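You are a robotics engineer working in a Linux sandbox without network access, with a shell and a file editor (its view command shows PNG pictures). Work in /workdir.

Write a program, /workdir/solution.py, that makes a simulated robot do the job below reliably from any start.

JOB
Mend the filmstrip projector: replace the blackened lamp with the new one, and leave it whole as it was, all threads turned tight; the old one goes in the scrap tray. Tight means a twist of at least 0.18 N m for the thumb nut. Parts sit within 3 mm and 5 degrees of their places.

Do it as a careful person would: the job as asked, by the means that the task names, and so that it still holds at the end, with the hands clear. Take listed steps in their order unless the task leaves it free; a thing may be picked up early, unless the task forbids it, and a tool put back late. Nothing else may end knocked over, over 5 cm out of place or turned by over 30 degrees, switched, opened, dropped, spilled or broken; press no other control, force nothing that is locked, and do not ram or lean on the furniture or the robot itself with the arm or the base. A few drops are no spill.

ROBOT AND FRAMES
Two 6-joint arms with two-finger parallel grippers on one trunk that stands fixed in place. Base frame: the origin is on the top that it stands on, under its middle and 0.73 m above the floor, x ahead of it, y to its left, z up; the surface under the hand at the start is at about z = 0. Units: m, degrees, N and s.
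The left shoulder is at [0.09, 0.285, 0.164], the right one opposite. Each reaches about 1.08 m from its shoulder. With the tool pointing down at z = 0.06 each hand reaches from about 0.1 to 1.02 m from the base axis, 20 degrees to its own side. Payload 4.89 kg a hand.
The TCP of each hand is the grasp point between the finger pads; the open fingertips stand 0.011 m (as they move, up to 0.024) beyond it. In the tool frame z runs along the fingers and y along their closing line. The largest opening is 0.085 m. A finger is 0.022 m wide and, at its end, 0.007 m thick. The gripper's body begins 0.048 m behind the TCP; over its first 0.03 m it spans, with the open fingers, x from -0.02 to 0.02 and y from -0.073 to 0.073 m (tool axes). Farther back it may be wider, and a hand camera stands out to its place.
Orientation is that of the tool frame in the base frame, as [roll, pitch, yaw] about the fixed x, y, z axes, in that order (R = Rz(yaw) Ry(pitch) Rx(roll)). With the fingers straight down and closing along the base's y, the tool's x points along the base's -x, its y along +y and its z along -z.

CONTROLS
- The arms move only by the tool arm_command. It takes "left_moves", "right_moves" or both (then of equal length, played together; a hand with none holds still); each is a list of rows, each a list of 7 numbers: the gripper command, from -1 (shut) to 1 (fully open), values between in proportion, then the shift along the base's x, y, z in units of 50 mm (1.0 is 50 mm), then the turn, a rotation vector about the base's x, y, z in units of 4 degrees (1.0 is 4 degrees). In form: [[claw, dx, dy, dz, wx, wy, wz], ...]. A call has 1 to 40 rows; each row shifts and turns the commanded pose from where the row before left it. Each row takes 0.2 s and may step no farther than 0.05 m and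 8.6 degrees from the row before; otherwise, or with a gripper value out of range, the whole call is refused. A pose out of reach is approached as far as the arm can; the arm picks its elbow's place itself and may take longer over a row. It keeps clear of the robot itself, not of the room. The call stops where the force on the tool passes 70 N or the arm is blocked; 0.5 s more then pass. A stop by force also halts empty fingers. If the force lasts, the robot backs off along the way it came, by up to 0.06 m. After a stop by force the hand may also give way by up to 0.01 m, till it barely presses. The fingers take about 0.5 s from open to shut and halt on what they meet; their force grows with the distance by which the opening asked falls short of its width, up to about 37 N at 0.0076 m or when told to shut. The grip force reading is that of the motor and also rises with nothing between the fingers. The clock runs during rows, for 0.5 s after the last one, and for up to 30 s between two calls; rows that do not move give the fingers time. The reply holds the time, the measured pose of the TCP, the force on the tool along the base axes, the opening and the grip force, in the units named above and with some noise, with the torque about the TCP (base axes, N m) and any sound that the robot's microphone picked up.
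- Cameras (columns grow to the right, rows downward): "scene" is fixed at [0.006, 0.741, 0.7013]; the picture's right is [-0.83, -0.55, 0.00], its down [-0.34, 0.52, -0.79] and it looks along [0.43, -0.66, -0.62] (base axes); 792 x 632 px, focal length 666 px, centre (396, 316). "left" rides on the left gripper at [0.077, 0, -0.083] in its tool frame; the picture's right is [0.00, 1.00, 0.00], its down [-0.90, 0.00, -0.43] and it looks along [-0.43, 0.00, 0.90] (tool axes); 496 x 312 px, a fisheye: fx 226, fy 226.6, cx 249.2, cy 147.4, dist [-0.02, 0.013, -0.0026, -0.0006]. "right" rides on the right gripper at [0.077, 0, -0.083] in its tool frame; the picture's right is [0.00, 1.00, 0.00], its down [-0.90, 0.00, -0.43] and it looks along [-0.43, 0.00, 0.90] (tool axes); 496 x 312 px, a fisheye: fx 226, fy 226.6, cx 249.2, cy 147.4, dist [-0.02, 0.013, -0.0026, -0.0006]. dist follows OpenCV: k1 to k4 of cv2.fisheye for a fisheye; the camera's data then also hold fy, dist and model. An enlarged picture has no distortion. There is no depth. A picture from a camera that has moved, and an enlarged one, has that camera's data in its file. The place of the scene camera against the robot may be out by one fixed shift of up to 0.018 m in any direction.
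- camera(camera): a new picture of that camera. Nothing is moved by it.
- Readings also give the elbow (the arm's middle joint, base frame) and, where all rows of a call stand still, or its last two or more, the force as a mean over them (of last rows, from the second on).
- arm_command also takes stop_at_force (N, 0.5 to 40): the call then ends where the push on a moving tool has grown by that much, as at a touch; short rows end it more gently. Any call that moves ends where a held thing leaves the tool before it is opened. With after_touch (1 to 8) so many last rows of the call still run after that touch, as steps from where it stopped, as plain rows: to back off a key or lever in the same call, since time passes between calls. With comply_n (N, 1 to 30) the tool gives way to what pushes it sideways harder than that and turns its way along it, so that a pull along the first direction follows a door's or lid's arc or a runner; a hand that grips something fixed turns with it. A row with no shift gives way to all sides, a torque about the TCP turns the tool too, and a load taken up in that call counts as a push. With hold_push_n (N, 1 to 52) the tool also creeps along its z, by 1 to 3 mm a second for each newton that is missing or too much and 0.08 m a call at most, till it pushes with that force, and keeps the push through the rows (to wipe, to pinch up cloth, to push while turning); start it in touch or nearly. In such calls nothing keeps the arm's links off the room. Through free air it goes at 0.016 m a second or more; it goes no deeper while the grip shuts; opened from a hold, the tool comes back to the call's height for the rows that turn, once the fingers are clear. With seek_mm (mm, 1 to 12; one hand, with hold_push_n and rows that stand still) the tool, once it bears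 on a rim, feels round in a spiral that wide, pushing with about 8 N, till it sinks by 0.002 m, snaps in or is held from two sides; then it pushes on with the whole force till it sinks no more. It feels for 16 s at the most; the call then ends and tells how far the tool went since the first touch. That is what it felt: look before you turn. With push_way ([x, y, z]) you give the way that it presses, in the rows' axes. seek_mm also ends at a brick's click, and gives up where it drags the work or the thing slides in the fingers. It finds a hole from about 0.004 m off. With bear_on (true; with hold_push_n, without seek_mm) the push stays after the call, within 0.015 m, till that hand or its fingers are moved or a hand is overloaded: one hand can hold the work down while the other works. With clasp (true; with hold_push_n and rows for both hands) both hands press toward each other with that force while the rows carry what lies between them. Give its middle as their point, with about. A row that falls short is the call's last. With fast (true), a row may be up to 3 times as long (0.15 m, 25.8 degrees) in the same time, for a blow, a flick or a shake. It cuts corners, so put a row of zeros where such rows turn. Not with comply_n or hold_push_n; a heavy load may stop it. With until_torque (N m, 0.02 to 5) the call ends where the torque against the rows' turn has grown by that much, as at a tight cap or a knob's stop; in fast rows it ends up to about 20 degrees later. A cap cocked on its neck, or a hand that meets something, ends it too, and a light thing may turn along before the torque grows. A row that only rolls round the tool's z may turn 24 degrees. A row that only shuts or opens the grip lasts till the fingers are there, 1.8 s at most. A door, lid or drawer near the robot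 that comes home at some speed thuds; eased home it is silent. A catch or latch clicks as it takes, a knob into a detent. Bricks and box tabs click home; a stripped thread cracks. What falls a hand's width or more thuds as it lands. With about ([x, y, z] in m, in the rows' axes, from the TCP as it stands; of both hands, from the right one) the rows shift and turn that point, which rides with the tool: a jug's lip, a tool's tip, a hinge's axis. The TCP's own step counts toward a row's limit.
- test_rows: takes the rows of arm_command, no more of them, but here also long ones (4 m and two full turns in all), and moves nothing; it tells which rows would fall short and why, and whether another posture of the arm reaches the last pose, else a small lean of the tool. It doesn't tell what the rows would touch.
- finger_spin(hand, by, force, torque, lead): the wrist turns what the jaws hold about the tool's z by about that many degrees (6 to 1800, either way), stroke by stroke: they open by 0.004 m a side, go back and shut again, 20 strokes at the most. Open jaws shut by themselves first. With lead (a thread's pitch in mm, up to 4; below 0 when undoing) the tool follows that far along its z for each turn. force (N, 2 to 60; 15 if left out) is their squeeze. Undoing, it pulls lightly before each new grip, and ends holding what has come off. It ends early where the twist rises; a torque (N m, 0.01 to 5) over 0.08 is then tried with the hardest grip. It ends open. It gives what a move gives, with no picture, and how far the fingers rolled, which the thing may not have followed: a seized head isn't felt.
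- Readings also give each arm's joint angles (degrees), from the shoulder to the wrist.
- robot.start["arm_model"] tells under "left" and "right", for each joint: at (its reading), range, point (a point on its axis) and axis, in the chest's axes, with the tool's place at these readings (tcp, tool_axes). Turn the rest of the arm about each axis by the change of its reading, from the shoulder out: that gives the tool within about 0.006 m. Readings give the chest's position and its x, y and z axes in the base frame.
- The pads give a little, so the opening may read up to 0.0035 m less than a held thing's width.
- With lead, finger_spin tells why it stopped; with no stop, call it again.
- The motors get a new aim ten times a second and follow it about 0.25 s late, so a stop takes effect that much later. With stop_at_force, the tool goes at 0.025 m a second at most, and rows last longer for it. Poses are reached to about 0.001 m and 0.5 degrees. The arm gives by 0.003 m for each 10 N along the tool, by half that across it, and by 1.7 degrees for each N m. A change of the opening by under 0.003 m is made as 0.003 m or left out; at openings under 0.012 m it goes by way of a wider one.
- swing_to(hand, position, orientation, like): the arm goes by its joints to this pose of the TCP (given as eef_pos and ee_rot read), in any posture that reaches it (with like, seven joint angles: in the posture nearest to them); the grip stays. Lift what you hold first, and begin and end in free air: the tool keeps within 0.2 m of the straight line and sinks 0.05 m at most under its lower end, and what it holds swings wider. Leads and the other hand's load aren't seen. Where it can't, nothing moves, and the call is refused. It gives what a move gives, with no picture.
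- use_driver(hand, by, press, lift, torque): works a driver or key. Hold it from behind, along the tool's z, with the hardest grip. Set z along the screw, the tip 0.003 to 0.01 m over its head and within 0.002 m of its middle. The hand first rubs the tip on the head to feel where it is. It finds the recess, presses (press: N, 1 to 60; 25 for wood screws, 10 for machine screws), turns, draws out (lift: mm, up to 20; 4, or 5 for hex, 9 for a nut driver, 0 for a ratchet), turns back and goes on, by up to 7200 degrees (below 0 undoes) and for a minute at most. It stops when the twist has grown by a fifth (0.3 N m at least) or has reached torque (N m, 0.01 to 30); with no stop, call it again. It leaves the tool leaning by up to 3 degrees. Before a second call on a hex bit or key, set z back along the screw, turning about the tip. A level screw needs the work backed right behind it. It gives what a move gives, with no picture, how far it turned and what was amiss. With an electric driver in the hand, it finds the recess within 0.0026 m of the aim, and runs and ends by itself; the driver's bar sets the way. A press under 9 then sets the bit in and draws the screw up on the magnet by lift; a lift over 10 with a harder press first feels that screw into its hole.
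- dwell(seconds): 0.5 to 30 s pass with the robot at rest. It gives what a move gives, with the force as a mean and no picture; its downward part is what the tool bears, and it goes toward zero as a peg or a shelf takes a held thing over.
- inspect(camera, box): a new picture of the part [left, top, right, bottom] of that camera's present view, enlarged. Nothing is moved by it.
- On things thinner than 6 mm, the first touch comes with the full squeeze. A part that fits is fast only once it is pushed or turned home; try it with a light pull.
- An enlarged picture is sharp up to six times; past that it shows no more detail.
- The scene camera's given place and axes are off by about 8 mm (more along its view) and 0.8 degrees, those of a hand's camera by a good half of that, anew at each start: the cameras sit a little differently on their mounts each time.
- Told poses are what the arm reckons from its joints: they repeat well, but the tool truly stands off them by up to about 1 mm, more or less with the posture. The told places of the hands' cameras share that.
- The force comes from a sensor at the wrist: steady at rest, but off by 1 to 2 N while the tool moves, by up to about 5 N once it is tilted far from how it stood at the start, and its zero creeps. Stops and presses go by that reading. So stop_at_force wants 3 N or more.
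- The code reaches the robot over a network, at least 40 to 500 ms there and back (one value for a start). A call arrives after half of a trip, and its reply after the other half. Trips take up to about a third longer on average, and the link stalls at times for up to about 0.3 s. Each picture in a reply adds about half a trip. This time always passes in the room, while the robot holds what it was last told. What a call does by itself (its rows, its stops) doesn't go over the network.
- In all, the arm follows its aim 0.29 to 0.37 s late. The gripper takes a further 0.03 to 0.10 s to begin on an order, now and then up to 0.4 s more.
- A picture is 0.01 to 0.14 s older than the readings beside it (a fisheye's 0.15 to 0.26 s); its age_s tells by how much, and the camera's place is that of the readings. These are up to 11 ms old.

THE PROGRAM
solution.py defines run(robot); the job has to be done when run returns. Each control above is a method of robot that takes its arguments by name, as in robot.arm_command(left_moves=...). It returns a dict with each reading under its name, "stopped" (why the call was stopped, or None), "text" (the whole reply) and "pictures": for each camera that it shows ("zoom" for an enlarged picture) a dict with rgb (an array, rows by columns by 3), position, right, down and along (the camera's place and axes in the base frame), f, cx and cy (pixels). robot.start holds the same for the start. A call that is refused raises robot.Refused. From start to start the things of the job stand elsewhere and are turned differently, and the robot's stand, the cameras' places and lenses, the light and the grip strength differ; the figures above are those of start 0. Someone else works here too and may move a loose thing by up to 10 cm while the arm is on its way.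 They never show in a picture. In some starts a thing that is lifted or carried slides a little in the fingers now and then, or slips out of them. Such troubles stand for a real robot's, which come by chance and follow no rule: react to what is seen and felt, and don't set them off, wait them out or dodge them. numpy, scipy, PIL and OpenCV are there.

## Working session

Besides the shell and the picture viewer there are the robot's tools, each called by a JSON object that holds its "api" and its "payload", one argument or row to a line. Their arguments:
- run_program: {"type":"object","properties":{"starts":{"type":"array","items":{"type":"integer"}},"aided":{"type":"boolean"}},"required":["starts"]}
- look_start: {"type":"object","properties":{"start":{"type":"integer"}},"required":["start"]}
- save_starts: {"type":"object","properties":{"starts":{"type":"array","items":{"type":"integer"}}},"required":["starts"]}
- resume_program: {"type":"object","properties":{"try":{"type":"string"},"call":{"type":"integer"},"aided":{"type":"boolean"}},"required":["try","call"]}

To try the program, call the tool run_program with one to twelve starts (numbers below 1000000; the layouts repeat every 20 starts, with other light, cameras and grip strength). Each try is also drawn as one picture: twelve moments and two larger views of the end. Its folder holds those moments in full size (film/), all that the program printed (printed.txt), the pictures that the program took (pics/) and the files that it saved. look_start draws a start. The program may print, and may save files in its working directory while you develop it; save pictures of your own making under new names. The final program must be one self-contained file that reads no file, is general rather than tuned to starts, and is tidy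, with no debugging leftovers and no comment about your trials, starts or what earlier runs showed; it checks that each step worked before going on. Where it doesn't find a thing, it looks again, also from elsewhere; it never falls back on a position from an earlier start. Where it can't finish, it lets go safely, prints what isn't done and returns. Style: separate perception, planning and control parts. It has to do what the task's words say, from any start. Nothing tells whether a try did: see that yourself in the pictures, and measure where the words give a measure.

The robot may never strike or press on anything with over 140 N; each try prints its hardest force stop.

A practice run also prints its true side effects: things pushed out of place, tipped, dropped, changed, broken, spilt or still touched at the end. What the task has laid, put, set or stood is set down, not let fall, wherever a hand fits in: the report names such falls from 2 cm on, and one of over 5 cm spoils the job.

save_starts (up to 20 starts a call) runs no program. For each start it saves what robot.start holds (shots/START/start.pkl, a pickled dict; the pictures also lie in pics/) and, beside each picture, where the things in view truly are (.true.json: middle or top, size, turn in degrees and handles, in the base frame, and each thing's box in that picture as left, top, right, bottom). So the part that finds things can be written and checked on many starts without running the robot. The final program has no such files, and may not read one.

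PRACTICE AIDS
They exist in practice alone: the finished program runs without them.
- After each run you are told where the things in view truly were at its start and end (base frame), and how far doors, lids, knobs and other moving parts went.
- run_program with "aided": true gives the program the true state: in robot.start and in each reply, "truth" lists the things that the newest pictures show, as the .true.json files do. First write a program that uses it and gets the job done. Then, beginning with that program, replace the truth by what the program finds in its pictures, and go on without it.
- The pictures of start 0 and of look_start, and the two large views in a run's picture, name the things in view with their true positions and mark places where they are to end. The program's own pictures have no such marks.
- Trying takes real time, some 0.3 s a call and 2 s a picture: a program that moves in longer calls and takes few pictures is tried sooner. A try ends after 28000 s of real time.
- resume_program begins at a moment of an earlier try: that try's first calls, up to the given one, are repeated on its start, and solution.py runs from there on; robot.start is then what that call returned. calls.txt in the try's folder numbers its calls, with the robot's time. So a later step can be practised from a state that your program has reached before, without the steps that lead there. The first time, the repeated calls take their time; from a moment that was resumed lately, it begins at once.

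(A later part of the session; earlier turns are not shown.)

```bash
cd /workdir && cat dev/dbg.py dev/build.py dev/lg.sh dev/ed.py dev/pl.py dev/mont.py; ls runs; df -h /workdir | tail -1
```

```text
# ---------------- debug hooks (development only) ----------------
import pickle, time, traceback, base64, zlib
np.set_printoptions(precision=4, suppress=True, linewidth=200)
_LOG = open('log.txt', 'w'); _N = [0]; _TRUTH = {}; _J = []
def log(*a):
    print(*a, file=_LOG, flush=True)
def _b(T, sh=None):
    p = place(T) if sh is None else carry(T, sh.middle)
    return '(%.1f %.1f %.1f) yaw %.1f tilt %.1f' % (*(p * 1000), heading(T[:3, 0] if tilt(T) < 45 else T[:3, 2]), tilt(T))
_TN = {'projector': 'filmstrip projector', 'leaflet': 'projector leaflet', 'tray': 'scrap tray', 'holder': 'lamp holder', 'hood': 'lamp hood',
       'clamp bar': 'bar', 'chimney': 'chimney', 'first nut': 'thumb nut', 'second nut': 'thumb nut', 'old lamp': 'blackened lamp', 'new lamp': 'new lamp'}
def _err(name, T):
    m = carry(T, KINDS[name].shape.middle)
    if name == 'projector': m = carry(T, (0, -0.055, 0.075))
    c = [t for t in _TRUTH.get('t', []) if 'centre' in t and _TN[name] in t['name']]
    if not c: return ''
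    t = min(c, key=lambda t: norm(np.array(t['centre']) - m))
    return 'ERR %s true yaw %s tilt %s' % (np.round((m - t['centre']) * 1000, 1), t.get('yaw'), t.get('tilt'))
_call = Arm.call
def _dcall(self, control, **k):
    _N[0] += 1
    try: r = _call(self, control, **k)
    except Failure as e:
        log(_N[0], control, 'REFUSED', e); raise
    if 'truth' in r and control in ('camera', 'inspect'): _TRUTH['t'] = r['truth']
    if control in ('camera', 'inspect'): return r
    extra = [l[:220] for l in r['text'].split('\n') if not l.startswith(('left_', 'right_', 'chest', 'time:', 'left joints allow', 'right joints allow', 'truth'))]
    if control == 'test_rows':
        if 'every row is in reach' not in r['text']: log(_N[0], 'test', *extra)
        return r
    o = {a: b for a, b in k.items() if 'moves' not in a and a != 'hand'}
    h = self.side
    log(_N[0], control[:3], r.get('time'), h[0], r[h + '_eef_pos'], r[h + '_ee_rot'], 'F', r[h + '_contact_force'], 'w', r[h + '_grip_width'], o or '', *extra)
    return r
Arm.call = _dcall
def _state(sc):
    return dict(poses={k: v.copy() for k, v in sc.poses.items()}, mounted=set(sc.mounted), held=sc.held, in_hand=sc.in_hand)
_view = Eye.view
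_VIEWS = open('views.pkl', 'wb')
def _dview(self, *a):
    v = _view(self, *a); v.n = _N[0]
    pickle.dump(dict(n=v.n, lens={k: x for k, x in v.lens.items() if k != 'rgb'}, corr=self.correction, tc=v.table_colour, opening=self.arm.opening,
                     tool=v.bodies['hand'].pose, truth=_TRUTH.get('t'), **_state(self.scene)), _VIEWS); _VIEWS.flush()
    return v
Eye.view = _dview
_FITS = []
_fit = fit_edges
def fit_edges(views, body, *a, **k):
    r = _fit(views, body, *a, **k); _FITS.append((views[-1], Body(body.shape, r[0]), r[1])); return r
def _overlay(tag, fit):
    v, b, s = fit
    im = v.lens['rgb'][:, :, ::-1].copy()
    P, _ = v.outline(b)
    for u in v.project(carry(b.pose, P)): cv2.circle(im, tuple(int(round(a * 16)) for a in u), 12, (0, 255, 0), -1, cv2.LINE_AA, 4)
    cv2.imwrite('o%03d_%s.jpg' % (v.n, tag.replace(' ', '')), im)
_measure = Eye.measure
def _dmeasure(self, name, views, *a, **k):
    _FITS.clear(); before = self.scene.poses[name].copy(); t = time.process_time()
    r = _measure(self, name, views, *a, **k); f = max(_FITS, key=lambda f: f[2])
    log('   measure', views[-1].n, name, r, 'sup %.2f' % f[2], _b(f[1].pose), 'moved', np.round((place(f[1].pose) - place(before)) * 1000, 1), _err(name, f[1].pose), '%.1fs' % (time.process_time() - t))
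    _overlay(name, f); return r
Eye.measure = _dmeasure
_ml = Eye.measure_load
def _dml(self):
    _FITS.clear(); before = self.scene.in_hand.copy(); t = time.process_time()
    r = _ml(self); f = max(_FITS, key=lambda f: f[2]); ih = inv(f[0].bodies['hand'].pose) @ f[1].pose; sh = KINDS[self.scene.held].shape
    log('   load', f[0].n, self.scene.held, r, 'sup %.2f' % f[2], 'moved', np.round((carry(ih, sh.middle) - carry(before, sh.middle)) * 1000, 1), np.round(rotation_between(before, ih), 1), _err(self.scene.held, f[1].pose), '%.1fs' % (time.process_time() - t))
    _overlay('load', f); return r
Eye.measure_load = _dml
_find = Eye.find
def _dfind(self, name, *a, **k):
    _FITS.clear(); t = time.process_time(); r = _find(self, name, *a, **k)
    log('   find', name, r, [(f[0].n, round(f[2], 2)) for f in _FITS], (_b(self.scene.poses[name]), _err(name, self.scene.poses[name])) if r else '', '%.1fs' % (time.process_time() - t))
    if _FITS: _overlay('find' + name, max(_FITS, key=lambda f: f[2]))
    return r
Eye.find = _dfind
_sm = solve_mount
def solve_mount(views, poses):
    r = _sm(views, poses); log('   mount', np.round(place(r[0]) * 1000, 1), np.round(rotation_between(np.eye(4), r[0]), 2), _b(r[1]), 'rms %.2f' % r[2], [round(f[2], 2) for f in _FITS[-4:]]); return r
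def _timed(cls, name):
    f = getattr(cls, name)
    def g(self, *a, **k):
        t = time.process_time()
        try: return f(self, *a, **k)
        finally:
            if time.process_time() - t > 1.5: log('   slow', name, '%.1fs' % (time.process_time() - t))
    setattr(cls, name, g)
for _c, _n in ((Planner, 'grip'), (Planner, 'set_down'), (Planner, 'first_route'), (Eye, 'missing')): _timed(_c, _n)
_note = Job.note
def _dnote(self, failure):
    log('!! FAIL', type(failure).__name__, failure, [f.name for f in traceback.extract_tb(failure.__traceback__)][1:]); _note(self, failure)
Job.note = _dnote
_attempt = Job.attempt
def _dattempt(self, label, step):
    labels = [l for l, _ in self.steps()]; i = labels.index(label)
    if RESUME:
        if i < RESUME['i']: return True
        if i == RESUME['i']:
            vars(self.scene).update(RESUME['scene']); vars(self.scene.table).update(RESUME['table']); vars(self.eye).update(RESUME['eye'])
            self.arm.claw = RESUME['claw']; _N[0] = RESUME['n']
    if STOP is not None and i > STOP: return True
    log('==', i, label, 'after call', _N[0], 'cpu %.0f' % time.process_time())
    pickle.dump(dict(i=i, n=_N[0], scene=_state(self.scene), table=vars(self.scene.table), claw=self.arm.claw,
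                     eye={k: v for k, v in vars(self.eye).items() if k in ('correction', 'table_colour', 'mount')},
                     start={k: v for k, v in self.robot.start.items() if k in ('arm_model', 'chest position')}, lens={k: v for k, v in self.eye.lens.items() if k != 'rgb'}), open('state%02d.pkl' % i, 'wb'))
    return _attempt(self, label, step)
Job.attempt = _dattempt
_run = run
def run(robot):
    if RESUME:
        robot.start.update(RESUME['start']); robot.start['pictures'] = {'left': dict(RESUME['lens'], rgb=np.zeros((312, 496, 3), np.uint8))}
    try: _run(robot)
    except Exception:
        log(traceback.format_exc()); raise
"""build.py [final|dbg] [stop=N] [resume=RUN:STEP] [extra=file]"""
import sys,glob,base64,zlib
a=dict(x.split('=') for x in sys.argv[2:])
s='\n\n'.join(open(f).read().strip('\n')+'\n' for f in sorted(glob.glob('/workdir/src/*.py')))
if sys.argv[1]=='dbg':
    s+=open('/workdir/dev/dbg.py').read()+'STOP = %s\n'%a.get('stop')
    if 'resume' in a:
        import pickle
        r,i=a['resume'].split(':'); b=open(f'/workdir/runs/{r}/state{int(i):02d}.pkl','rb').read()
        s+='RESUME = pickle.loads(zlib.decompress(base64.b64decode(%r)))\n'%base64.b64encode(zlib.compress(b))
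        print('resume try',r,'call',pickle.loads(b)['n'])
    else: s+='RESUME = None\n'
    if 'extra' in a: s+=open(a['extra']).read()
open('/workdir/solution.py','w').write(s)
compile(s,'solution.py','exec')
#!/bin/bash
# lg.sh RUN [from] [to] : log without plain moves
f=$(ls -d /workdir/runs/$1*|head -1)/log.txt
grep -v '^[0-9]* arm.*w 0.0[0-9]* $' $f | sed -e 's/stopped in row [0-9]* (left hand): the force on the tool changed by as much as was asked.*/TOUCH/' -e 's/true yaw //' -e 's/the commanded pose.*//' | cut -c1-${W:-210} | sed -n "${2:-1},${3:-\$}p"
def sub(f,a,b):
    import glob
    f=glob.glob(f'/workdir/src/{f}_*.py')[0] if len(f)==1 else f
    s=open(f).read(); assert s.count(a)==1,(f,a,s.count(a)); open(f,'w').write(s.replace(a,b))
def between(f,a,b,new):
    import glob
    f=glob.glob(f'/workdir/src/{f}_*.py')[0] if len(f)==1 else f
    s=open(f).read(); assert s.count(a)==1,(f,a,s.count(a)); i=s.index(a); j=s.index(b,i+1) if b else len(s)
    open(f,'w').write(s[:i]+new+s[j:])
import sys,pickle,glob,time,os,numpy as np,cv2
np.set_printoptions(precision=4,suppress=True,linewidth=200)
exec(compile('\n\n'.join(open(f).read() for f in sorted(glob.glob('/workdir/src/*.py'))),'src','exec'))
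I4=np.eye(4)
_cache={}
def records(run):
    d=glob.glob(f'/workdir/runs/{run}*')[0]
    if d not in _cache:
        out={}; f=open(d+'/views.pkl','rb')
        while True:
            try: r=pickle.load(f); r['dir']=d; out[r['n']]=r
            except EOFError: break
        fs=sorted((f for f in glob.glob(d+'/pics/*.png') if '/000_' not in f),key=lambda f:int(os.path.basename(f).split('_')[0]))
        for r,f in zip(out.values(),fs[len(fs)-len(out):]): r['file']=f
        _cache[d]=out
    return _cache[d]
def scene_of(r):
    s=Scene(); s.poses=dict(r['poses']); s.mounted=set(r['mounted']); s.held=r['held']; s.in_hand=r['in_hand']; return s
def load(run,n):
    r=records(run)[n]; pic=dict(r['lens']); pic['rgb']=cv2.imread(r['file'])[:,:,::-1]
    s=scene_of(r); b={'hand':hand(r['tool'],r['opening']),**s.bodies()}
    if s.held: b[s.held]=s.load(r['tool'])
    v=View(pic,r['corr'],r['tc'],b); v.r=r; v.scene=s; v.n=n
    return v
def eye_of(v):
    e=Eye.__new__(Eye); e.scene=v.scene; e.view=lambda *a: v; return e
def draw(v,bodies,scale=2,im=None,col=(0,255,0)):
    if im is None: im=cv2.resize(v.lens['rgb'][:,:,::-1],None,fx=scale,fy=scale,interpolation=cv2.INTER_CUBIC)
    for b in bodies:
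        P,n=v.outline(b); dots(v,carry(b.pose,P),im,scale,col)
    return im
def dots(v,P,im,scale,col=(0,255,0)):
    for u in v.project(P): cv2.circle(im,tuple(int(round(((a+0.5)*scale-0.5)*16)) for a in u),14,col,-1,cv2.LINE_AA,4)
def crop(v,im,scale,P,half):
    u=(v.project(P)*scale).astype(int); h=int(half/v.pixel_size(P)*scale)
    return cv2.resize(cv2.getRectSubPix(im,(2*h,2*h),tuple(map(float,u))),(300,300))
def tile(ims,cols,out='/workdir/pics/a.png',W=None):
    if W: ims=[cv2.resize(i,(W,int(W*i.shape[0]/i.shape[1])),interpolation=cv2.INTER_AREA) for i in ims]
    H=max(i.shape[0] for i in ims); Wd=max(i.shape[1] for i in ims)
    ims=[cv2.copyMakeBorder(i,0,H-i.shape[0],0,Wd-i.shape[1],cv2.BORDER_CONSTANT) for i in ims]
    while len(ims)%cols: ims.append(np.zeros_like(ims[0]))
    cv2.imwrite(out,np.vstack([np.hstack(ims[i:i+cols]) for i in range(0,len(ims),cols)]))
def brief(T,sh=None):
    p=place(T) if sh is None else carry(T,sh.middle)
    return '(%.1f %.1f %.1f) yaw %.1f tilt %.1f'%(*(p*1000),heading(T[:3,0] if tilt(T)<45 else T[:3,2]),tilt(T))
import cv2,sys,glob,numpy as np,os
def mont(fs,out,cols=3,W=528,H=None):
    ims=[cv2.imread(f) for f in fs]
    H=H or max(int(i.shape[0]*W/i.shape[1]) for i in ims)
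    ts=[]
    for f,i in zip(fs,ims):
        s=min(W/i.shape[1],H/i.shape[0]); i=cv2.resize(i,None,fx=s,fy=s,interpolation=cv2.INTER_AREA if s<1 else cv2.INTER_CUBIC)
        t=np.zeros((H,W,3),np.uint8); t[:i.shape[0],:i.shape[1]]=i[:H,:W]
        cv2.putText(t,os.path.basename(f)[:-4],(3,14),0,0.5,(0,255,255),1); ts.append(t)
    while len(ts)%cols: ts.append(np.zeros_like(ts[0]))
    cv2.imwrite(out,np.vstack([np.hstack(ts[i:i+cols]) for i in range(0,len(ts),cols)]))
if __name__=='__main__':
    run=sys.argv[1]; d=glob.glob(f'/workdir/runs/{run}*')[0]
    cols=int(sys.argv[2]); W=int(sys.argv[3])
    if len(sys.argv)>4: fs=sum([sorted(glob.glob(f'{d}/pics/{int(a):03d}_*.png')) if a.isdigit() else sorted(glob.glob(f'{d}/{a}')) for a in sys.argv[4:]],[])
    else: fs=[f for f in sorted(glob.glob(d+'/pics/*.png')) if '000_' not in f]
    mont(fs,'/workdir/pics/a.png',cols,W)
002_start2
003_start2
004_start2
005_start2
006_start2
007_start2
008_start0
009_start0
009_start1
009_start2
009_start3
009_start4
009_start5
009_start6
009_start7
009_start8
009_start9
010_start2
011_start2
012_start2
013_start2
014_start2
015_start2
016_start2
017_start2
018_start2
019_start2
/dev/vda        252G  2.0G   80G   3% /
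```

```bash
cd /workdir && python dev/build.py dbg
```

```text
(no output)
```

{"api": "run_program", "payload": {
  "starts": [0,1,3,4],
  "aided": true
}}

```text
start 0: the program ran to its end; ended at 131 s after 131 calls; force stops 0; side effects: none; picture: runs/020_start0/film.png
truly, at the start (base frame, m): filmstrip projector middle [0.33, 0.065, 0.075], turned -90.0 degrees; lamp hood middle [0.33, 0.12, 0.082], turned -90.0 degrees; new lamp middle [0.183, -0.203, 0.013], turned 166.0 degrees; thumb nut middle [0.288, 0.12, 0.141], turned -90.0 degrees; thumb nut middle [0.372, 0.12, 0.141], turned -90.0 degrees; scrap tray top [0.42, -0.152, 0.004], turned -117.0 degrees; projector leaflet middle [0.556, 0.167, 0.133], turned -94.0 degrees; scrap tray middle [0.42, -0.152, 0.011], turned -117.0 degrees; lamp holder middle [0.268, -0.16, 0.011], turned -83.0 degrees
truly, at the end (base frame, m): filmstrip projector middle [0.33, 0.065, 0.075], turned -90.0 degrees; lamp hood middle [0.33, 0.12, 0.082], turned -90.0 degrees; new lamp middle [0.183, -0.203, 0.013], turned 166.0 degrees; thumb nut middle [0.288, 0.12, 0.141], turned -90.0 degrees; thumb nut middle [0.372, 0.12, 0.141], turned -90.0 degrees; scrap tray top [0.42, -0.152, 0.004], turned -117.0 degrees; lamp holder middle [0.268, -0.16, 0.011], turned -83.0 degrees; yellow shirt middle [0.317, -0.379, 0.024], its own corners (two of the hem, then the upper outer ends) [[0.221, -0.366, 0.005], [0.403, -0.291, 0.003], [0.36, -0.354, 0.008], [0.323, -0.434, 0.003]], the middle of its top edge [0.293, -0.313, 0.001], 20% lying open; scrap tray middle [0.42, -0.152, 0.011], turned -117.0 degrees
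Trying to stand the new lamp up: no way leads there.
Trying to stand the new lamp up: no way leads there.
Trying to stand the new lamp up: no way leads there.
Trying to stand the new lamp up: no way leads there.
Trying to stand the new lamp up: no way leads there.
Not done: stand the new lamp up; take the first nut off; take the second nut off; take the hood off; take the clamp bar off; take the chimney off; put the old lamp in the scrap tray; fit the new lamp; fit the chimney; fit the clamp bar; fit the hood; screw the first nut tight; screw the second nut tight; check the work

start 1: the program ran to its end; ended at 102 s after 76 calls; force stops 0; side effects: none; picture: runs/020_start1/film.png
truly, at the start (base frame, m): filmstrip projector middle [0.33, 0.065, 0.075], turned -90.0 degrees; lamp hood middle [0.33, 0.12, 0.082], turned -90.0 degrees; new lamp middle [0.325, -0.218, 0.023], turned 70.0 degrees; thumb nut middle [0.288, 0.12, 0.141], turned -90.0 degrees; thumb nut middle [0.372, 0.12, 0.141], turned -90.0 degrees; scrap tray top [0.458, -0.215, 0.004], turned -72.0 degrees; projector leaflet middle [0.567, 0.131, 0.133], turned -86.0 degrees; scrap tray middle [0.458, -0.215, 0.011], turned -72.0 degrees
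truly, at the end (base frame, m): filmstrip projector middle [0.33, 0.065, 0.075], turned -90.0 degrees; lamp hood middle [0.33, 0.12, 0.082], turned -90.0 degrees; new lamp middle [0.376, -0.111, 0.031], turned -90.0 degrees; thumb nut middle [0.288, 0.12, 0.141], turned -90.0 degrees; thumb nut middle [0.372, 0.12, 0.141], turned -90.0 degrees; scrap tray top [0.458, -0.215, 0.004], turned -72.0 degrees; lamp holder middle [0.304, -0.192, 0.011], turned -110.0 degrees; scrap tray middle [0.458, -0.215, 0.011], turned -72.0 degrees; yellow shirt middle [0.317, -0.379, 0.024], its own corners (two of the hem, then the upper outer ends) [[0.221, -0.366, 0.005], [0.403, -0.291, 0.003], [0.36, -0.355, 0.008], [0.323, -0.434, 0.003]], the middle of its top edge [0.293, -0.313, 0.001], 20% lying open; projector leaflet middle [0.567, 0.131, 0.133], turned -86.0 degrees
Trying to take the first nut off: no grip on the first nut is free and within reach.
Trying to take the first nut off: the arm fell short of its goal.
Trying to take the first nut off: the arm fell short of its goal.
Trying to take the first nut off: the arm fell short of its goal.
Trying to take the first nut off: the arm fell short of its goal.
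Not done: take the first nut off; take the second nut off; take the hood off; take the clamp bar off; take the chimney off; put the old lamp in the scrap tray; fit the new lamp; fit the chimney; fit the clamp bar; fit the hood; screw the first nut tight; screw the second nut tight; check the work

start 3: the program ran to its end; ended at 1435 s after 457 calls; force stops 0; side effects: none; picture: runs/020_start3/film.png
truly, at the start (base frame, m): filmstrip projector middle [0.33, 0.065, 0.075], turned -90.0 degrees; lamp hood middle [0.33, 0.12, 0.082], turned -90.0 degrees; new lamp middle [0.25, -0.127, 0.013], turned -33.0 degrees; thumb nut middle [0.288, 0.12, 0.141], turned -90.0 degrees; thumb nut middle [0.372, 0.12, 0.141], turned -90.0 degrees; scrap tray top [0.435, -0.162, 0.004], turned -91.0 degrees; projector leaflet middle [0.568, 0.138, 0.133], turned -82.0 degrees; scrap tray middle [0.435, -0.162, 0.011], turned -91.0 degrees; lamp holder middle [0.296, -0.216, 0.011], turned -87.0 degrees
truly, at the end (base frame, m): filmstrip projector middle [0.329, 0.065, 0.075], turned -90.0 degrees; lamp hood middle [0.329, 0.12, 0.082], turned -90.0 degrees; thumb nut middle [0.287, 0.12, 0.141], turned -112.0 degrees; thumb nut middle [0.371, 0.12, 0.141], turned -121.0 degrees; blackened lamp middle [0.438, -0.163, 0.035], turned -92.0 degrees; scrap tray top [0.435, -0.162, 0.004], turned -91.0 degrees; projector leaflet middle [0.568, 0.138, 0.133], turned -82.0 degrees; scrap tray middle [0.435, -0.162, 0.011], turned -91.0 degrees; lamp holder middle [0.296, -0.216, 0.011], turned -87.0 degrees
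Trying to fit the new lamp: the projector could not be seen in place.
Trying to fit the clamp bar: the clamp bar could not be seen in place.
The lamp is replaced and the projector is whole again.

start 4: the program ran to its end; ended at 866 s after 400 calls; force stops 0; side effects: none; picture: runs/020_start4/film.png
truly, at the start (base frame, m): filmstrip projector middle [0.33, 0.065, 0.075], turned -90.0 degrees; lamp hood middle [0.33, 0.12, 0.082], turned -90.0 degrees; new lamp middle [0.236, -0.184, 0.015], turned -132.0 degrees; thumb nut middle [0.288, 0.12, 0.141], turned -90.0 degrees; thumb nut middle [0.372, 0.12, 0.141], turned -90.0 degrees; scrap tray top [0.418, -0.198, 0.004], turned -89.0 degrees; projector leaflet middle [0.598, 0.039, 0.133], turned -91.0 degrees; scrap tray middle [0.418, -0.198, 0.011], turned -89.0 degrees; lamp holder middle [0.302, -0.198, 0.011], turned -69.0 degrees
truly, at the end (base frame, m): filmstrip projector middle [0.33, 0.065, 0.075], turned -90.0 degrees; lamp chimney middle [0.329, 0.12, 0.074], turned -96.0 degrees; brass clamp bar middle [0.345, 0.297, 0.009], turned 91.0 degrees; lamp hood middle [0.168, 0.016, 0.052], turned -90.0 degrees; new lamp middle [0.329, 0.12, 0.073], turned -28.0 degrees; thumb nut middle [0.184, 0.143, 0.007], turned 31.0 degrees; thumb nut middle [0.377, 0.208, 0.007], turned 174.0 degrees; blackened lamp middle [0.42, -0.2, 0.035], turned -90.0 degrees; scrap tray top [0.418, -0.198, 0.004], turned -89.0 degrees; checked cloth middle [0.329, 0.577, 0.022], its own corners [[0.297, 0.488, 0.001], [0.413, 0.552, 0.001], [0.427, 0.58, 0.001], [0.192, 0.629, 0.001]], 28% lying open; projector leaflet middle [0.598, 0.039, 0.133], turned -91.0 degrees
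Trying to fit the clamp bar: the part slipped out of the fingers.
Trying to fit the clamp bar: the clamp bar could not be seen in place.
Trying to fit the clamp bar: the clamp bar could not be seen in place.
Trying to fit the clamp bar: the clamp bar could not be seen in place.
Trying to fit the clamp bar: the clamp bar could not be seen in place.
Not done: fit the clamp bar; fit the hood; screw the first nut tight; screw the second nut tight; check the work
```

```bash
cd /workdir && ls runs | tail -5 && dev/lg.sh 020_start0 | head -90
```

```text
019_start2
020_start0
020_start1
020_start3
020_start4
== 0 make room after call 0 cpu 0
== 1 find the projector after call 3 cpu 0
   find projector True [(7, 0.58)] ('(332.6 122.9 0.3) yaw 0.2 tilt 0.1', 'ERR [2.7 2.8 0.2] -90.0 tilt 0') 2.5s
   find leaflet True [(9, 0.8)] ('(464.4 173.9 0.9) yaw -4.3 tilt 26.8', 'ERR [-24.2   1.8  -0.4] -94.0 tilt 0') 1.3s
== 2 calibrate the camera after call 9 cpu 4
   mount [0.1 1.2 1.5] [ 0.57 -0.2   0.05] (330.1 120.6 29.8) yaw -0.1 tilt 0.0 rms 0.32 [0.86, 0.85, 0.79, 0.83]
== 3 find the other things after call 21 cpu 5
   find tray True [(25, 0.51)] ('(420.1 -152.1 -0.1) yaw 62.5 tilt 0.0', 'ERR [ 0.1 -0.1 -1.1] -117.0 tilt 0') 0.2s
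   find holder True [(27, 0.59)] ('(268.2 -158.6 -0.1) yaw 7.1 tilt 0.0', 'ERR [ 0.2  1.4 -0.1] -83.0 tilt 0') 0.2s
   find new lamp True [(29, 0.52), (29, 0.13)] ('(190.3 -170.9 12.7) yaw -104.4 tilt 90.0', 'ERR [-0.4  2.  -0.3] 166.0 tilt 90') 0.4s
== 4 stand the new lamp up after call 38 cpu 6
39 test left hand would fall short: row 13, 14, 15, 16 (row 13: the arm would meet the other arm; short by 0.022 m and 0.0 degrees; no clear posture reaches the last pose from here)
40 test left hand would fall short: row 29, 30, 31, 32 (row 29: the arm would meet the other arm; short by 0.017 m and 0.0 degrees; no clear posture reaches the last pose from here)
41 test left hand would fall short: row 13, 14, 15 (row 13: the arm would meet the other arm; short by 0.008 m and 0.0 degrees; no clear posture reaches the last pose from here)
42 test left hand would fall short: row 29, 30, 31 (row 29: the arm would meet the other arm; short by 0.003 m and 0.0 degrees; no clear posture reaches the last pose from here)
   measure 45 holder True sup 0.65 (268.5 -159.3 -0.2) yaw 7.1 tilt 0.0 moved [ 0.3 -0.7 -0.2] ERR [ 0.5  0.7 -0.2] -83.0 tilt 0 0.1s
   measure 46 new lamp True sup 0.59 (190.6 -171.8 14.6) yaw -104.8 tilt 90.5 moved [ 0.3 -0.9  1.9] ERR [-0.4  1.2  1.3] 166.0 tilt 90 0.1s
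47 test left hand would fall short: row 3, 4, 5, 6, 7, 8, 9, 10, 11, 12, 13, 15, 16, 17 (row 3: the arm would meet the other arm; short by 0.0 m and 4.0 degrees; no clear posture reaches the last pose from here
48 test left hand would fall short: row 2, 3, 4, 5, 6, 7, 8, 9, 10, 11, 12, 13, 14, 15, 16, 17 (row 2: the arm would meet the other arm; short by 0.0 m and 7.0 degrees; no clear posture reaches the last pose fr
49 test left hand would fall short: row 3, 4, 5, 6, 7, 8, 9, 11, 12, 13 (row 3: the arm would meet the other arm; short by 0.0 m and 4.0 degrees; no clear posture reaches the last pose from here; it does with t
50 test left hand would fall short: row 2, 3, 4, 5, 6, 7, 8, 9, 10, 11, 12, 13 (row 2: the arm would meet the other arm; short by 0.0 m and 7.0 degrees; no clear posture reaches the last pose from here)
51 test left hand would fall short: row 3, 4, 5, 6, 7, 8, 9, 10, 11, 12, 13, 15 (row 3: the arm would meet the other arm; short by 0.0 m and 4.0 degrees; no clear posture reaches the last pose from here)
52 test left hand would fall short: row 2, 3, 4, 5, 6, 7, 8, 9, 10, 11, 12, 13, 14, 15 (row 2: the arm would meet the other arm; short by 0.0 m and 7.0 degrees; no clear posture reaches the last pose from here)
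53 test left hand would fall short: row 3, 4, 5, 6, 7, 8, 9, 11 (row 3: the arm would meet the other arm; short by 0.0 m and 4.0 degrees; no clear posture reaches the last pose from here; it does with the tool 
54 test left hand would fall short: row 2, 3, 4, 5, 6, 7, 8, 9, 10, 11 (row 2: the arm would meet the other arm; short by 0.0 m and 7.0 degrees; no clear posture reaches the last pose from here)
55 test left hand would fall short: row 3, 4, 5, 6, 7, 8, 9, 10, 11, 12, 13 (row 3: the arm would meet the other arm; short by 0.0 m and 4.0 degrees; no clear posture reaches the last pose from here; it does wi
56 test left hand would fall short: row 2, 3, 4, 5, 6, 7, 8, 9, 10, 11, 12, 13 (row 2: the arm would meet the other arm; short by 0.0 m and 7.0 degrees; no clear posture reaches the last pose from here; it does
57 test left hand would fall short: row 3, 4, 5, 6, 7, 8, 9 (row 3: the arm would meet the other arm; short by 0.0 m and 4.0 degrees; no clear posture reaches the last pose from here; it does with the tool turn
58 test left hand would fall short: row 2, 3, 4, 5, 6, 7, 8, 9 (row 2: the arm would meet the other arm; short by 0.0 m and 7.0 degrees; no clear posture reaches the last pose from here)
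!! FAIL Failure no way leads there ['stand_lamp', 'take', 'reach_for', 'examine', 'go', 'g', 'first_route']
64 test left hand would fall short: row 16, 17, 18, 19 (row 16: the arm would meet the other arm; short by 0.026 m and 0.0 degrees; no clear posture reaches the last pose from here)
65 test left hand would fall short: row 29, 30, 31, 32 (row 29: the arm would meet the other arm; short by 0.029 m and 0.0 degrees; no clear posture reaches the last pose from here)
66 test left hand would fall short: row 16, 17, 18 (row 16: the arm would meet the other arm; short by 0.011 m and 0.0 degrees; no clear posture reaches the last pose from here)
67 test left hand would fall short: row 29, 30, 31 (row 29: the arm would meet the other arm; short by 0.018 m and 0.0 degrees; no clear posture reaches the last pose from here)
68 test left hand would fall short: row 16 (row 16: the arm would meet the other arm; short by 0.004 m and 0.0 degrees; no clear posture reaches the last pose from here; it does with the tool turned by [-15.0, 
69 test left hand would fall short: row 29 (row 29: the arm would meet the other arm; short by 0.01 m and 0.0 degrees; no clear posture reaches the last pose from here; it does with the tool turned by [-11.0, -
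!! FAIL Failure no way leads there ['stand_lamp', 'take', 'reach_for', 'examine', 'go', 'g', 'first_route']
75 test left hand would fall short: row 16, 17, 18, 19 (row 16: the arm would meet the other arm; short by 0.027 m and 0.0 degrees; no clear posture reaches the last pose from here)
76 test left hand would fall short: row 29, 30, 31, 32 (row 29: the arm would meet the other arm; short by 0.025 m and 0.0 degrees; no clear posture reaches the last pose from here)
77 test left hand would fall short: row 16, 17, 18 (row 16: the arm would meet the other arm; short by 0.013 m and 0.0 degrees; no clear posture reaches the last pose from here)
78 test left hand would fall short: row 29, 30, 31 (row 29: the arm would meet the other arm; short by 0.01 m and 0.0 degrees; no clear posture reaches the last pose from here)
79 test left hand would fall short: row 16 (row 16: the arm would meet the other arm; short by 0.005 m and 0.0 degrees; no clear posture reaches the last pose from here; it does with the tool turned by [-15.0, 
   measure 82 holder True sup 0.84 (269.0 -159.4 -0.4) yaw 7.1 tilt 0.0 moved [ 0.4 -0.1 -0.2] ERR [ 1.   0.6 -0.4] -83.0 tilt 0 0.0s
   measure 83 new lamp True sup 0.71 (191.1 -172.0 12.1) yaw -104.5 tilt 89.4 moved [ 0.5 -0.2 -2.5] ERR [ 0.3  1.  -0.5] 166.0 tilt 90 0.1s
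84 test left hand would fall short: row 12, 13, 14, 15, 16, 17, 18, 19, 20, 21, 22, 23, 24, 25, 26, 27, 28, 29, 30, 31, 32, 33, 34, 35, 36, 37, 38, 39 (row 12: the arm would meet the other arm; short by 0.0 m a
85 test left hand would fall short: row 13, 14, 15, 16, 17 (row 13: the arm would meet the other arm; short by 0.0 m and 5.0 degrees; no clear posture reaches the last pose from here; it does with the tool turn
86 test left hand would fall short: row 13, 14, 15, 16, 17, 18, 19, 20, 21, 22, 23, 24, 25, 26, 27, 28, 29, 30, 31, 32, 33, 34, 35, 36 (row 13: the arm would meet the other arm; short by 0.0 m and 8.0 degrees; 
87 test left hand would fall short: row 13, 14, 15, 16, 17, 18, 19, 20, 21 (row 13: the arm would meet the other arm; short by 0.0 m and 6.0 degrees; no clear posture reaches the last pose from here)
88 test left hand would fall short: row 12, 13, 14, 15, 16, 17, 18, 19, 20, 21, 22, 23, 24, 25, 26, 27, 28, 29, 30, 31, 32, 33, 34, 35, 36, 37, 38 (row 12: the arm would meet the other arm; short by 0.0 m and 3
89 test left hand would fall short: row 13, 14, 15, 16 (row 13: the arm would meet the other arm; short by 0.0 m and 5.0 degrees; no clear posture reaches the last pose from here)
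90 test left hand would fall short: row 13, 14, 15, 16, 17, 18, 19, 20, 21, 22, 23, 24, 25, 26, 27, 28, 29, 30, 31, 32, 33, 34, 35 (row 13: the arm would meet the other arm; short by 0.0 m and 8.0 degrees; no c
91 test left hand would fall short: row 13, 14, 15, 16, 17, 18, 19, 20 (row 13: the arm would meet the other arm; short by 0.0 m and 6.0 degrees; no clear posture reaches the last pose from here)
92 test left hand would fall short: row 12, 13, 14, 15, 16, 17, 18, 19, 20, 21, 22, 23, 24, 25, 26, 27, 28, 29, 30, 31, 32, 33, 34, 35, 36 (row 12: the arm would meet the other arm; short by 0.0 m and 3.0 degre
93 test left hand would fall short: row 13, 14 (row 13: the arm would meet the other arm; short by 0.0 m and 5.0 degrees; no clear posture reaches the last pose from here; it does with the tool turned by [0.0, 
94 test left hand would fall short: row 13, 14, 15, 16, 17, 18, 19, 20, 21, 22, 23, 24, 25, 26, 27, 28, 29, 30, 31, 32, 33 (row 13: the arm would meet the other arm; short by 0.0 m and 8.0 degrees; no clear pos
95 test left hand would fall short: row 13, 14, 15, 16, 17, 18 (row 13: the arm would meet the other arm; short by 0.0 m and 6.0 degrees; no clear posture reaches the last pose from here)
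!! FAIL Failure no way leads there ['stand_lamp', 'take', 'reach_for', 'examine', 'go', 'g', 'first_route']
101 test left hand would fall short: row 16, 17, 18, 19 (row 16: the arm would meet the other arm; short by 0.028 m and 0.0 degrees; no clear posture reaches the last pose from here)
102 test left hand would fall short: row 29, 30, 31, 32 (row 29: the arm would meet the other arm; short by 0.026 m and 0.0 degrees; no clear posture reaches the last pose from here)
103 test left hand would fall short: row 16, 17, 18 (row 16: the arm would meet the other arm; short by 0.013 m and 0.0 degrees; no clear posture reaches the last pose from here)
104 test left hand would fall short: row 29, 30, 31 (row 29: the arm would meet the other arm; short by 0.01 m and 0.0 degrees; no clear posture reaches the last pose from here)
105 test left hand would fall short: row 16 (row 16: the arm would meet the other arm; short by 0.007 m and 0.0 degrees; no clear posture reaches the last pose from here; it does with the tool turned by [-15.0,
106 test left hand would fall short: row 29 (row 29: the arm would meet the other arm; short by 0.004 m and 0.0 degrees; no clear posture reaches the last pose from here; it does with the tool turned by [-11.0,
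!! FAIL Failure no way leads there ['stand_lamp', 'take', 'reach_for', 'examine', 'go', 'g', 'first_route']
112 test left hand would fall short: row 16, 17, 18, 19 (row 16: the arm would meet the other arm; short by 0.021 m and 0.0 degrees; no clear posture reaches the last pose from here)
113 test left hand would fall short: row 29, 30, 31, 32 (row 29: the arm would meet the other arm; short by 0.025 m and 0.0 degrees; no clear posture reaches the last pose from here)
114 test left hand would fall short: row 16, 17, 18 (row 16: the arm would meet the other arm; short by 0.007 m and 0.0 degrees; no clear posture reaches the last pose from here)
115 test left hand would fall short: row 29, 30, 31 (row 29: the arm would meet the other arm; short by 0.01 m and 0.0 degrees; no clear posture reaches the last pose from here)
   measure 118 holder True sup 0.66 (268.6 -159.5 -0.5) yaw 7.0 tilt 0.0 moved [-0.3 -0.1 -0.1] ERR [ 0.6  0.5 -0.5] -83.0 tilt 0 0.1s
   measure 119 new lamp True sup 0.62 (190.7 -172.1 13.9) yaw -104.8 tilt 90.2 moved [-0.4 -0.1  1.8] ERR [-0.3  0.9  0.8] 166.0 tilt 90 0.0s
120 test left hand would fall short: row 3, 4, 5, 6, 7, 8, 9, 10, 11, 12, 13, 15, 16, 17 (row 3: the arm would meet the other arm; short by 0.0 m and 4.0 degrees; no clear posture reaches the last pose from her
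121 test left hand would fall short: row 2, 3, 4, 5, 6, 7, 8, 9, 10, 11, 12, 13, 14, 15, 16, 17 (row 2: the arm would meet the other arm; short by 0.0 m and 8.0 degrees; no clear posture reaches the last pose f
122 test left hand would fall short: row 3, 4, 5, 6, 7, 8, 9, 11, 12, 13 (row 3: the arm would meet the other arm; short by 0.0 m and 4.0 degrees; no clear posture reaches the last pose from here; it does with 
123 test left hand would fall short: row 2, 3, 4, 5, 6, 7, 8, 9, 10, 11, 12, 13 (row 2: the arm would meet the other arm; short by 0.0 m and 8.0 degrees; no clear posture reaches the last pose from here)
124 test left hand would fall short: row 3, 4, 5, 6, 7, 8, 9, 10, 11, 12, 13, 15 (row 3: the arm would meet the other arm; short by 0.0 m and 4.0 degrees; no clear posture reaches the last pose from here)
125 test left hand would fall short: row 2, 3, 4, 5, 6, 7, 8, 9, 10, 11, 12, 13, 14, 15 (row 2: the arm would meet the other arm; short by 0.0 m and 8.0 degrees; no clear posture reaches the last pose from here
126 test left hand would fall short: row 3, 4, 5, 6, 7, 8, 9, 11 (row 3: the arm would meet the other arm; short by 0.0 m and 4.0 degrees; no clear posture reaches the last pose from here; it does with the tool
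127 test left hand would fall short: row 2, 3, 4, 5, 6, 7, 8, 9, 10, 11 (row 2: the arm would meet the other arm; short by 0.0 m and 8.0 degrees; no clear posture reaches the last pose from here)
128 test left hand would fall short: row 3, 4, 5, 6, 7, 8, 9, 10, 11, 12, 13 (row 3: the arm would meet the other arm; short by 0.0 m and 4.0 degrees; no clear posture reaches the last pose from here; it does w
129 test left hand would fall short: row 2, 3, 4, 5, 6, 7, 8, 9, 10, 11, 12, 13 (row 2: the arm would meet the other arm; short by 0.0 m and 8.0 degrees; no clear posture reaches the last pose from here; it doe
130 test left hand would fall short: row 3, 4, 5, 6, 7, 8, 9 (row 3: the arm would meet the other arm; short by 0.0 m and 4.0 degrees; no clear posture reaches the last pose from here; it does with the tool tur
131 test left hand would fall short: row 2, 3, 4, 5, 6, 7, 8, 9 (row 2: the arm would meet the other arm; short by 0.0 m and 8.0 degrees; no clear posture reaches the last pose from here)
!! FAIL Failure no way leads there ['stand_lamp', 'take', 'reach_for', 'examine', 'go', 'g', 'first_route']
```

```bash
cd /workdir && dev/lg.sh 020_start1 | tail -45; tail -25 runs/020_start1/log.txt | cut -c1-330
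```

```text
   find tray True [(25, 0.7)] ('(456.7 -216.6 0.0) yaw 107.5 tilt 0.0', 'ERR [-1.3 -1.6 -1. ] -72.0 tilt 0') 0.2s
   find holder True [(27, 0.73)] ('(302.7 -191.2 -0.1) yaw 70.0 tilt 0.0', 'ERR [-1.3  0.8 -0.1] -110.0 tilt 0') 0.2s
   find new lamp True [(29, 0.69), (29, 0.09)] ('(292.6 -217.8 22.5) yaw 0.1 tilt 90.0', 'ERR [-1.4  0.3 -0.5] 70.0 tilt 90') 0.4s
31 arm 43.6 l [0.3699, 0.2191, 0.3602] [179.8, -20.0, -180.0] F [0.2, 0.7, 0.3] w 0.0853  head pan, tilt: [-2.2, 55.9]
34 arm 47.0 l [0.3698, 0.0005, 0.3594] [-179.9, -19.9, 179.8] F [0.6, 1.4, 0.3] w 0.0853  head pan, tilt: [-2.2, 55.9]
37 arm 50.2 l [0.3695, -0.1806, 0.3604] [-179.9, -19.9, 179.8] F [0.6, 1.2, 0.6] w 0.0853  head pan, tilt: [-2.2, 55.9]
== 4 stand the new lamp up after call 38 cpu 6
40 arm 54.0 l [0.3242, -0.2175, 0.1322] [180.0, 0.0, -179.8] F [-0.5, -0.1, 0.3] w 0.0853  head pan, tilt: [-2.2, 55.9]
   measure 41 holder True sup 0.85 (303.9 -191.5 -0.3) yaw 70.0 tilt 0.0 moved [ 1.2 -0.3 -0.3] ERR [-0.1  0.4 -0.3] -110.0 tilt 0 0.0s
   measure 42 new lamp True sup 0.61 (294.3 -217.9 21.3) yaw -0.7 tilt 89.6 moved [ 1.7 -0.1 -1.2] ERR [ 0.2 -0.2 -1.5] 70.0 tilt 90 0.1s
44 arm 58.5 l [0.325, -0.2189, 0.1319] [179.9, 0.0, -89.9] F [-0.2, -0.1, -0.4] w 0.0853  head pan, tilt: [-2.2, 55.9]
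   measure 45 holder True sup 0.69 (303.4 -191.7 -0.6) yaw 69.9 tilt 0.0 moved [-0.4 -0.2 -0.3] ERR [-0.6  0.3 -0.6] -110.0 tilt 0 0.1s
   measure 46 new lamp True sup 0.56 (293.6 -218.0 22.7) yaw -0.3 tilt 89.6 moved [-0.6 -0.2  1.5] ERR [-0.4 -0.2 -0.1] 70.0 tilt 90 0.1s
48 arm 60.7 l [0.325, -0.2189, 0.1319] [179.9, 0.0, -89.9] F [-0.4, -0.2, -0.6] w 0.0396  head pan, tilt: [-2.2, 55.9]
49 arm 69.0 l [0.3707, -0.219, 0.1314] [179.9, 32.0, -0.6] F [0.0, 1.6, -0.2] w 0.0396  head pan, tilt: [-2.2, 55.9]
51 arm 70.7 l [0.3719, -0.2181, 0.0868] [179.9, 32.0, -0.1] F [0.7, 2.1, 0.5] w 0.0396  head pan, tilt: [-2.2, 55.9]
   measure 52 new lamp True sup 0.55 (293.8 -218.2 22.8) yaw -0.2 tilt 89.6 moved [ 0.1 -0.2  0. ] ERR [-0.2 -0.3 -0. ] 70.0 tilt 90 0.3s
53 arm 72.7 l [0.3609, -0.2187, 0.0703] [179.8, 32.0, -0.1] F [0.5, 1.7, 0.8] w 0.0396  head pan, tilt: [-2.2, 55.9]
54 arm 75.2 l [0.3419, -0.2181, 0.0404] [-179.8, 32.0, -0.3] F [1.3, 1.3, 0.4] w 0.0396 {'stop_at_force': 6} head pan, tilt: [-2.2, 55.9]
55 arm 76.6 l [0.342, -0.2181, 0.0405] [-179.8, 32.0, -0.3] F [1.1, 1.8, 0.5] w 0.0248  head pan, tilt: [-2.2, 55.9]
56 arm 78.5 l [0.3418, -0.2186, 0.0706] [-179.8, 32.0, -0.3] F [0.5, 1.7, -0.4] w 0.0248  head pan, tilt: [-2.2, 55.9]
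   load 57 new lamp True sup 0.58 moved [ 2.1 -0.3 -1.7] [-0.   0.2 -0.2] ERR [2.  0.9 1.4] -88.0 tilt 90 0.1s
58 test left hand would fall short: row 14, 15, 16 (row 14: the arm would meet the other arm; short by 0.005 m and 5.0 degrees; no clear posture reaches the last pose from here; it does with the tool turned by 
60 arm 83.6 l [0.375, -0.1294, 0.0907] [-179.2, -57.5, 88.8] F [1.3, -2.3, 0.4] w 0.0248  head pan, tilt: [-2.2, 55.9]
62 arm 85.1 l [0.3764, -0.1286, 0.0702] [179.9, -57.4, 90.1] F [1.5, -1.0, 0.3] w 0.0248  head pan, tilt: [-2.2, 55.9]
   load 63 new lamp True sup 0.71 moved [-0.1 -0.   0. ] [ 0.  -0.1  0. ] ERR [-1.  -0.8  2.8] -90.0 tilt 1 0.1s
64 arm 86.7 l [0.3761, -0.1292, 0.0581] [179.9, -57.4, 89.6] F [1.4, -2.1, 0.8] w 0.0248  head pan, tilt: [-2.2, 55.9]
65 arm 88.3 l [0.376, -0.1291, 0.0484] [-179.2, -57.4, 88.8] F [1.7, -2.3, 1.7] w 0.0248 {'stop_at_force': 4} head pan, tilt: [-2.2, 55.9] TOUCH
66 arm 89.7 l [0.376, -0.1291, 0.0484] [-179.2, -57.4, 88.8] F [1.6, -1.8, 0.7] w 0.0396  head pan, tilt: [-2.2, 55.9]
67 arm 92.0 l [0.376, -0.1752, 0.0776] [-179.2, -57.4, 88.8] F [1.1, -1.0, 0.1] w 0.0396  head pan, tilt: [-2.2, 55.9]
   measure 68 new lamp True sup 0.68 (375.9 -110.6 -0.0) yaw -88.7 tilt 0.3 moved [ 0.3  1.5 -0. ] ERR [ 0.1  0.4 -0. ] -90.0 tilt 0 0.1s
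== 5 take the first nut off after call 68 cpu 8
!! FAIL Failure no grip on the first nut is free and within reach ['remove', 'unscrew', 'reach_for', 'g', 'grip']
69 arm 93.7 l [0.3761, -0.1752, 0.0775] [-179.2, -57.4, 88.8] F [1.2, -0.8, 0.0] w 0.0517  head pan, tilt: [-2.2, 55.9]
70 arm 95.1 l [0.376, -0.1929, 0.0896] [-179.2, -57.3, 88.8] F [1.8, -1.5, 0.5] w 0.0517  left hand out of reach, approached as far as the arm can: row 3 (row 3: joint 3 at its end (1 is at the shoulder); short
!! FAIL Failure the arm fell short of its goal ['recover', 'get_clear', 'move', 'follow', 'command']
71 arm 96.4 l [0.3756, -0.1928, 0.0896] [-179.2, -57.4, 88.8] F [1.9, -1.6, 0.3] w 0.0636  head pan, tilt: [-2.2, 55.9]
72 arm 97.4 l [0.3756, -0.1935, 0.0904] [-179.3, -57.2, 88.8] F [2.1, -1.5, 0.4] w 0.0636  left hand out of reach, approached as far as the arm can: row 1 (row 1: joint 3 at its end (1 is at the shoulder); shor
!! FAIL Failure the arm fell short of its goal ['recover', 'get_clear', 'move', 'follow', 'command']
73 arm 98.7 l [0.3756, -0.1934, 0.0904] [-179.3, -57.2, 88.8] F [2.0, -1.6, 0.4] w 0.0756  head pan, tilt: [-2.2, 55.9]
74 arm 99.7 l [0.3753, -0.194, 0.0921] [-179.4, -57.0, 88.8] F [1.4, -1.7, 0.3] w 0.0756  left hand out of reach, approached as far as the arm can: row 1 (row 1: joint 3 at its end (1 is at the shoulder); short
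!! FAIL Failure the arm fell short of its goal ['recover', 'get_clear', 'move', 'follow', 'command']
75 arm 101.0 l [0.3753, -0.1939, 0.0921] [-179.4, -57.0, 88.8] F [1.5, -1.7, 0.3] w 0.0853  head pan, tilt: [-2.2, 55.9]
76 arm 102.0 l [0.3743, -0.195, 0.093] [-179.5, -56.9, 88.8] F [1.3, -1.8, 0.2] w 0.0853  left hand out of reach, approached as far as the arm can: row 1 (row 1: joint 3 at its end (1 is at the shoulder); short
!! FAIL Failure the arm fell short of its goal ['recover', 'get_clear', 'move', 'follow', 'command']
56 arm 78.5 l [0.3418, -0.2186, 0.0706] [-179.8, 32.0, -0.3] F [0.5, 1.7, -0.4] w 0.0248  head pan, tilt: [-2.2, 55.9]
   load 57 new lamp True sup 0.58 moved [ 2.1 -0.3 -1.7] [-0.   0.2 -0.2] ERR [2.  0.9 1.4] true yaw -88.0 tilt 90 0.1s
58 test left hand would fall short: row 14, 15, 16 (row 14: the arm would meet the other arm; short by 0.005 m and 5.0 degrees; no clear posture reaches the last pose from here; it does with the tool turned by [6.0, 6.0, 13.0] d
60 arm 83.6 l [0.375, -0.1294, 0.0907] [-179.2, -57.5, 88.8] F [1.3, -2.3, 0.4] w 0.0248  head pan, tilt: [-2.2, 55.9]
62 arm 85.1 l [0.3764, -0.1286, 0.0702] [179.9, -57.4, 90.1] F [1.5, -1.0, 0.3] w 0.0248  head pan, tilt: [-2.2, 55.9]
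   load 63 new lamp True sup 0.71 moved [-0.1 -0.   0. ] [ 0.  -0.1  0. ] ERR [-1.  -0.8  2.8] true yaw -90.0 tilt 1 0.1s
64 arm 86.7 l [0.3761, -0.1292, 0.0581] [179.9, -57.4, 89.6] F [1.4, -2.1, 0.8] w 0.0248  head pan, tilt: [-2.2, 55.9]
65 arm 88.3 l [0.376, -0.1291, 0.0484] [-179.2, -57.4, 88.8] F [1.7, -2.3, 1.7] w 0.0248 {'stop_at_force': 4} head pan, tilt: [-2.2, 55.9] stopped in row 5 (left hand): the force on the tool changed by as much as was asked; the commanded pose now lies on the row's line, as far along as the tool got
66 arm 89.7 l [0.376, -0.1291, 0.0484] [-179.2, -57.4, 88.8] F [1.6, -1.8, 0.7] w 0.0396  head pan, tilt: [-2.2, 55.9]
67 arm 92.0 l [0.376, -0.1752, 0.0776] [-179.2, -57.4, 88.8] F [1.1, -1.0, 0.1] w 0.0396  head pan, tilt: [-2.2, 55.9]
   measure 68 new lamp True sup 0.68 (375.9 -110.6 -0.0) yaw -88.7 tilt 0.3 moved [ 0.3  1.5 -0. ] ERR [ 0.1  0.4 -0. ] true yaw -90.0 tilt 0 0.1s
== 5 take the first nut off after call 68 cpu 8
!! FAIL Failure no grip on the first nut is free and within reach ['remove', 'unscrew', 'reach_for', 'g', 'grip']
69 arm 93.7 l [0.3761, -0.1752, 0.0775] [-179.2, -57.4, 88.8] F [1.2, -0.8, 0.0] w 0.0517  head pan, tilt: [-2.2, 55.9]
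70 arm 95.1 l [0.376, -0.1929, 0.0896] [-179.2, -57.3, 88.8] F [1.8, -1.5, 0.5] w 0.0517  left hand out of reach, approached as far as the arm can: row 3 (row 3: joint 3 at its end (1 is at the shoulder); short by 0.006 m and 0.0 degrees) head pan, tilt: [-2.2, 55.9]
!! FAIL Failure the arm fell short of its goal ['recover', 'get_clear', 'move', 'follow', 'command']
71 arm 96.4 l [0.3756, -0.1928, 0.0896] [-179.2, -57.4, 88.8] F [1.9, -1.6, 0.3] w 0.0636  head pan, tilt: [-2.2, 55.9]
72 arm 97.4 l [0.3756, -0.1935, 0.0904] [-179.3, -57.2, 88.8] F [2.1, -1.5, 0.4] w 0.0636  left hand out of reach, approached as far as the arm can: row 1 (row 1: joint 3 at its end (1 is at the shoulder); short by 0.008 m and 0.0 degrees) head pan, tilt: [-2.2, 55.9]
!! FAIL Failure the arm fell short of its goal ['recover', 'get_clear', 'move', 'follow', 'command']
73 arm 98.7 l [0.3756, -0.1934, 0.0904] [-179.3, -57.2, 88.8] F [2.0, -1.6, 0.4] w 0.0756  head pan, tilt: [-2.2, 55.9]
74 arm 99.7 l [0.3753, -0.194, 0.0921] [-179.4, -57.0, 88.8] F [1.4, -1.7, 0.3] w 0.0756  left hand out of reach, approached as far as the arm can: row 1 (row 1: joint 3 at its end (1 is at the shoulder); short by 0.008 m and 0.0 degrees) head pan, tilt: [-2.2, 55.9]
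!! FAIL Failure the arm fell short of its goal ['recover', 'get_clear', 'move', 'follow', 'command']
75 arm 101.0 l [0.3753, -0.1939, 0.0921] [-179.4, -57.0, 88.8] F [1.5, -1.7, 0.3] w 0.0853  head pan, tilt: [-2.2, 55.9]
76 arm 102.0 l [0.3743, -0.195, 0.093] [-179.5, -56.9, 88.8] F [1.3, -1.8, 0.2] w 0.0853  left hand out of reach, approached as far as the arm can: row 1 (row 1: joint 3 at its end (1 is at the shoulder); short by 0.008 m and 0.0 degrees) head pan, tilt: [-2.2, 55.9]
!! FAIL Failure the arm fell short of its goal ['recover', 'get_clear', 'move', 'follow', 'command']
```

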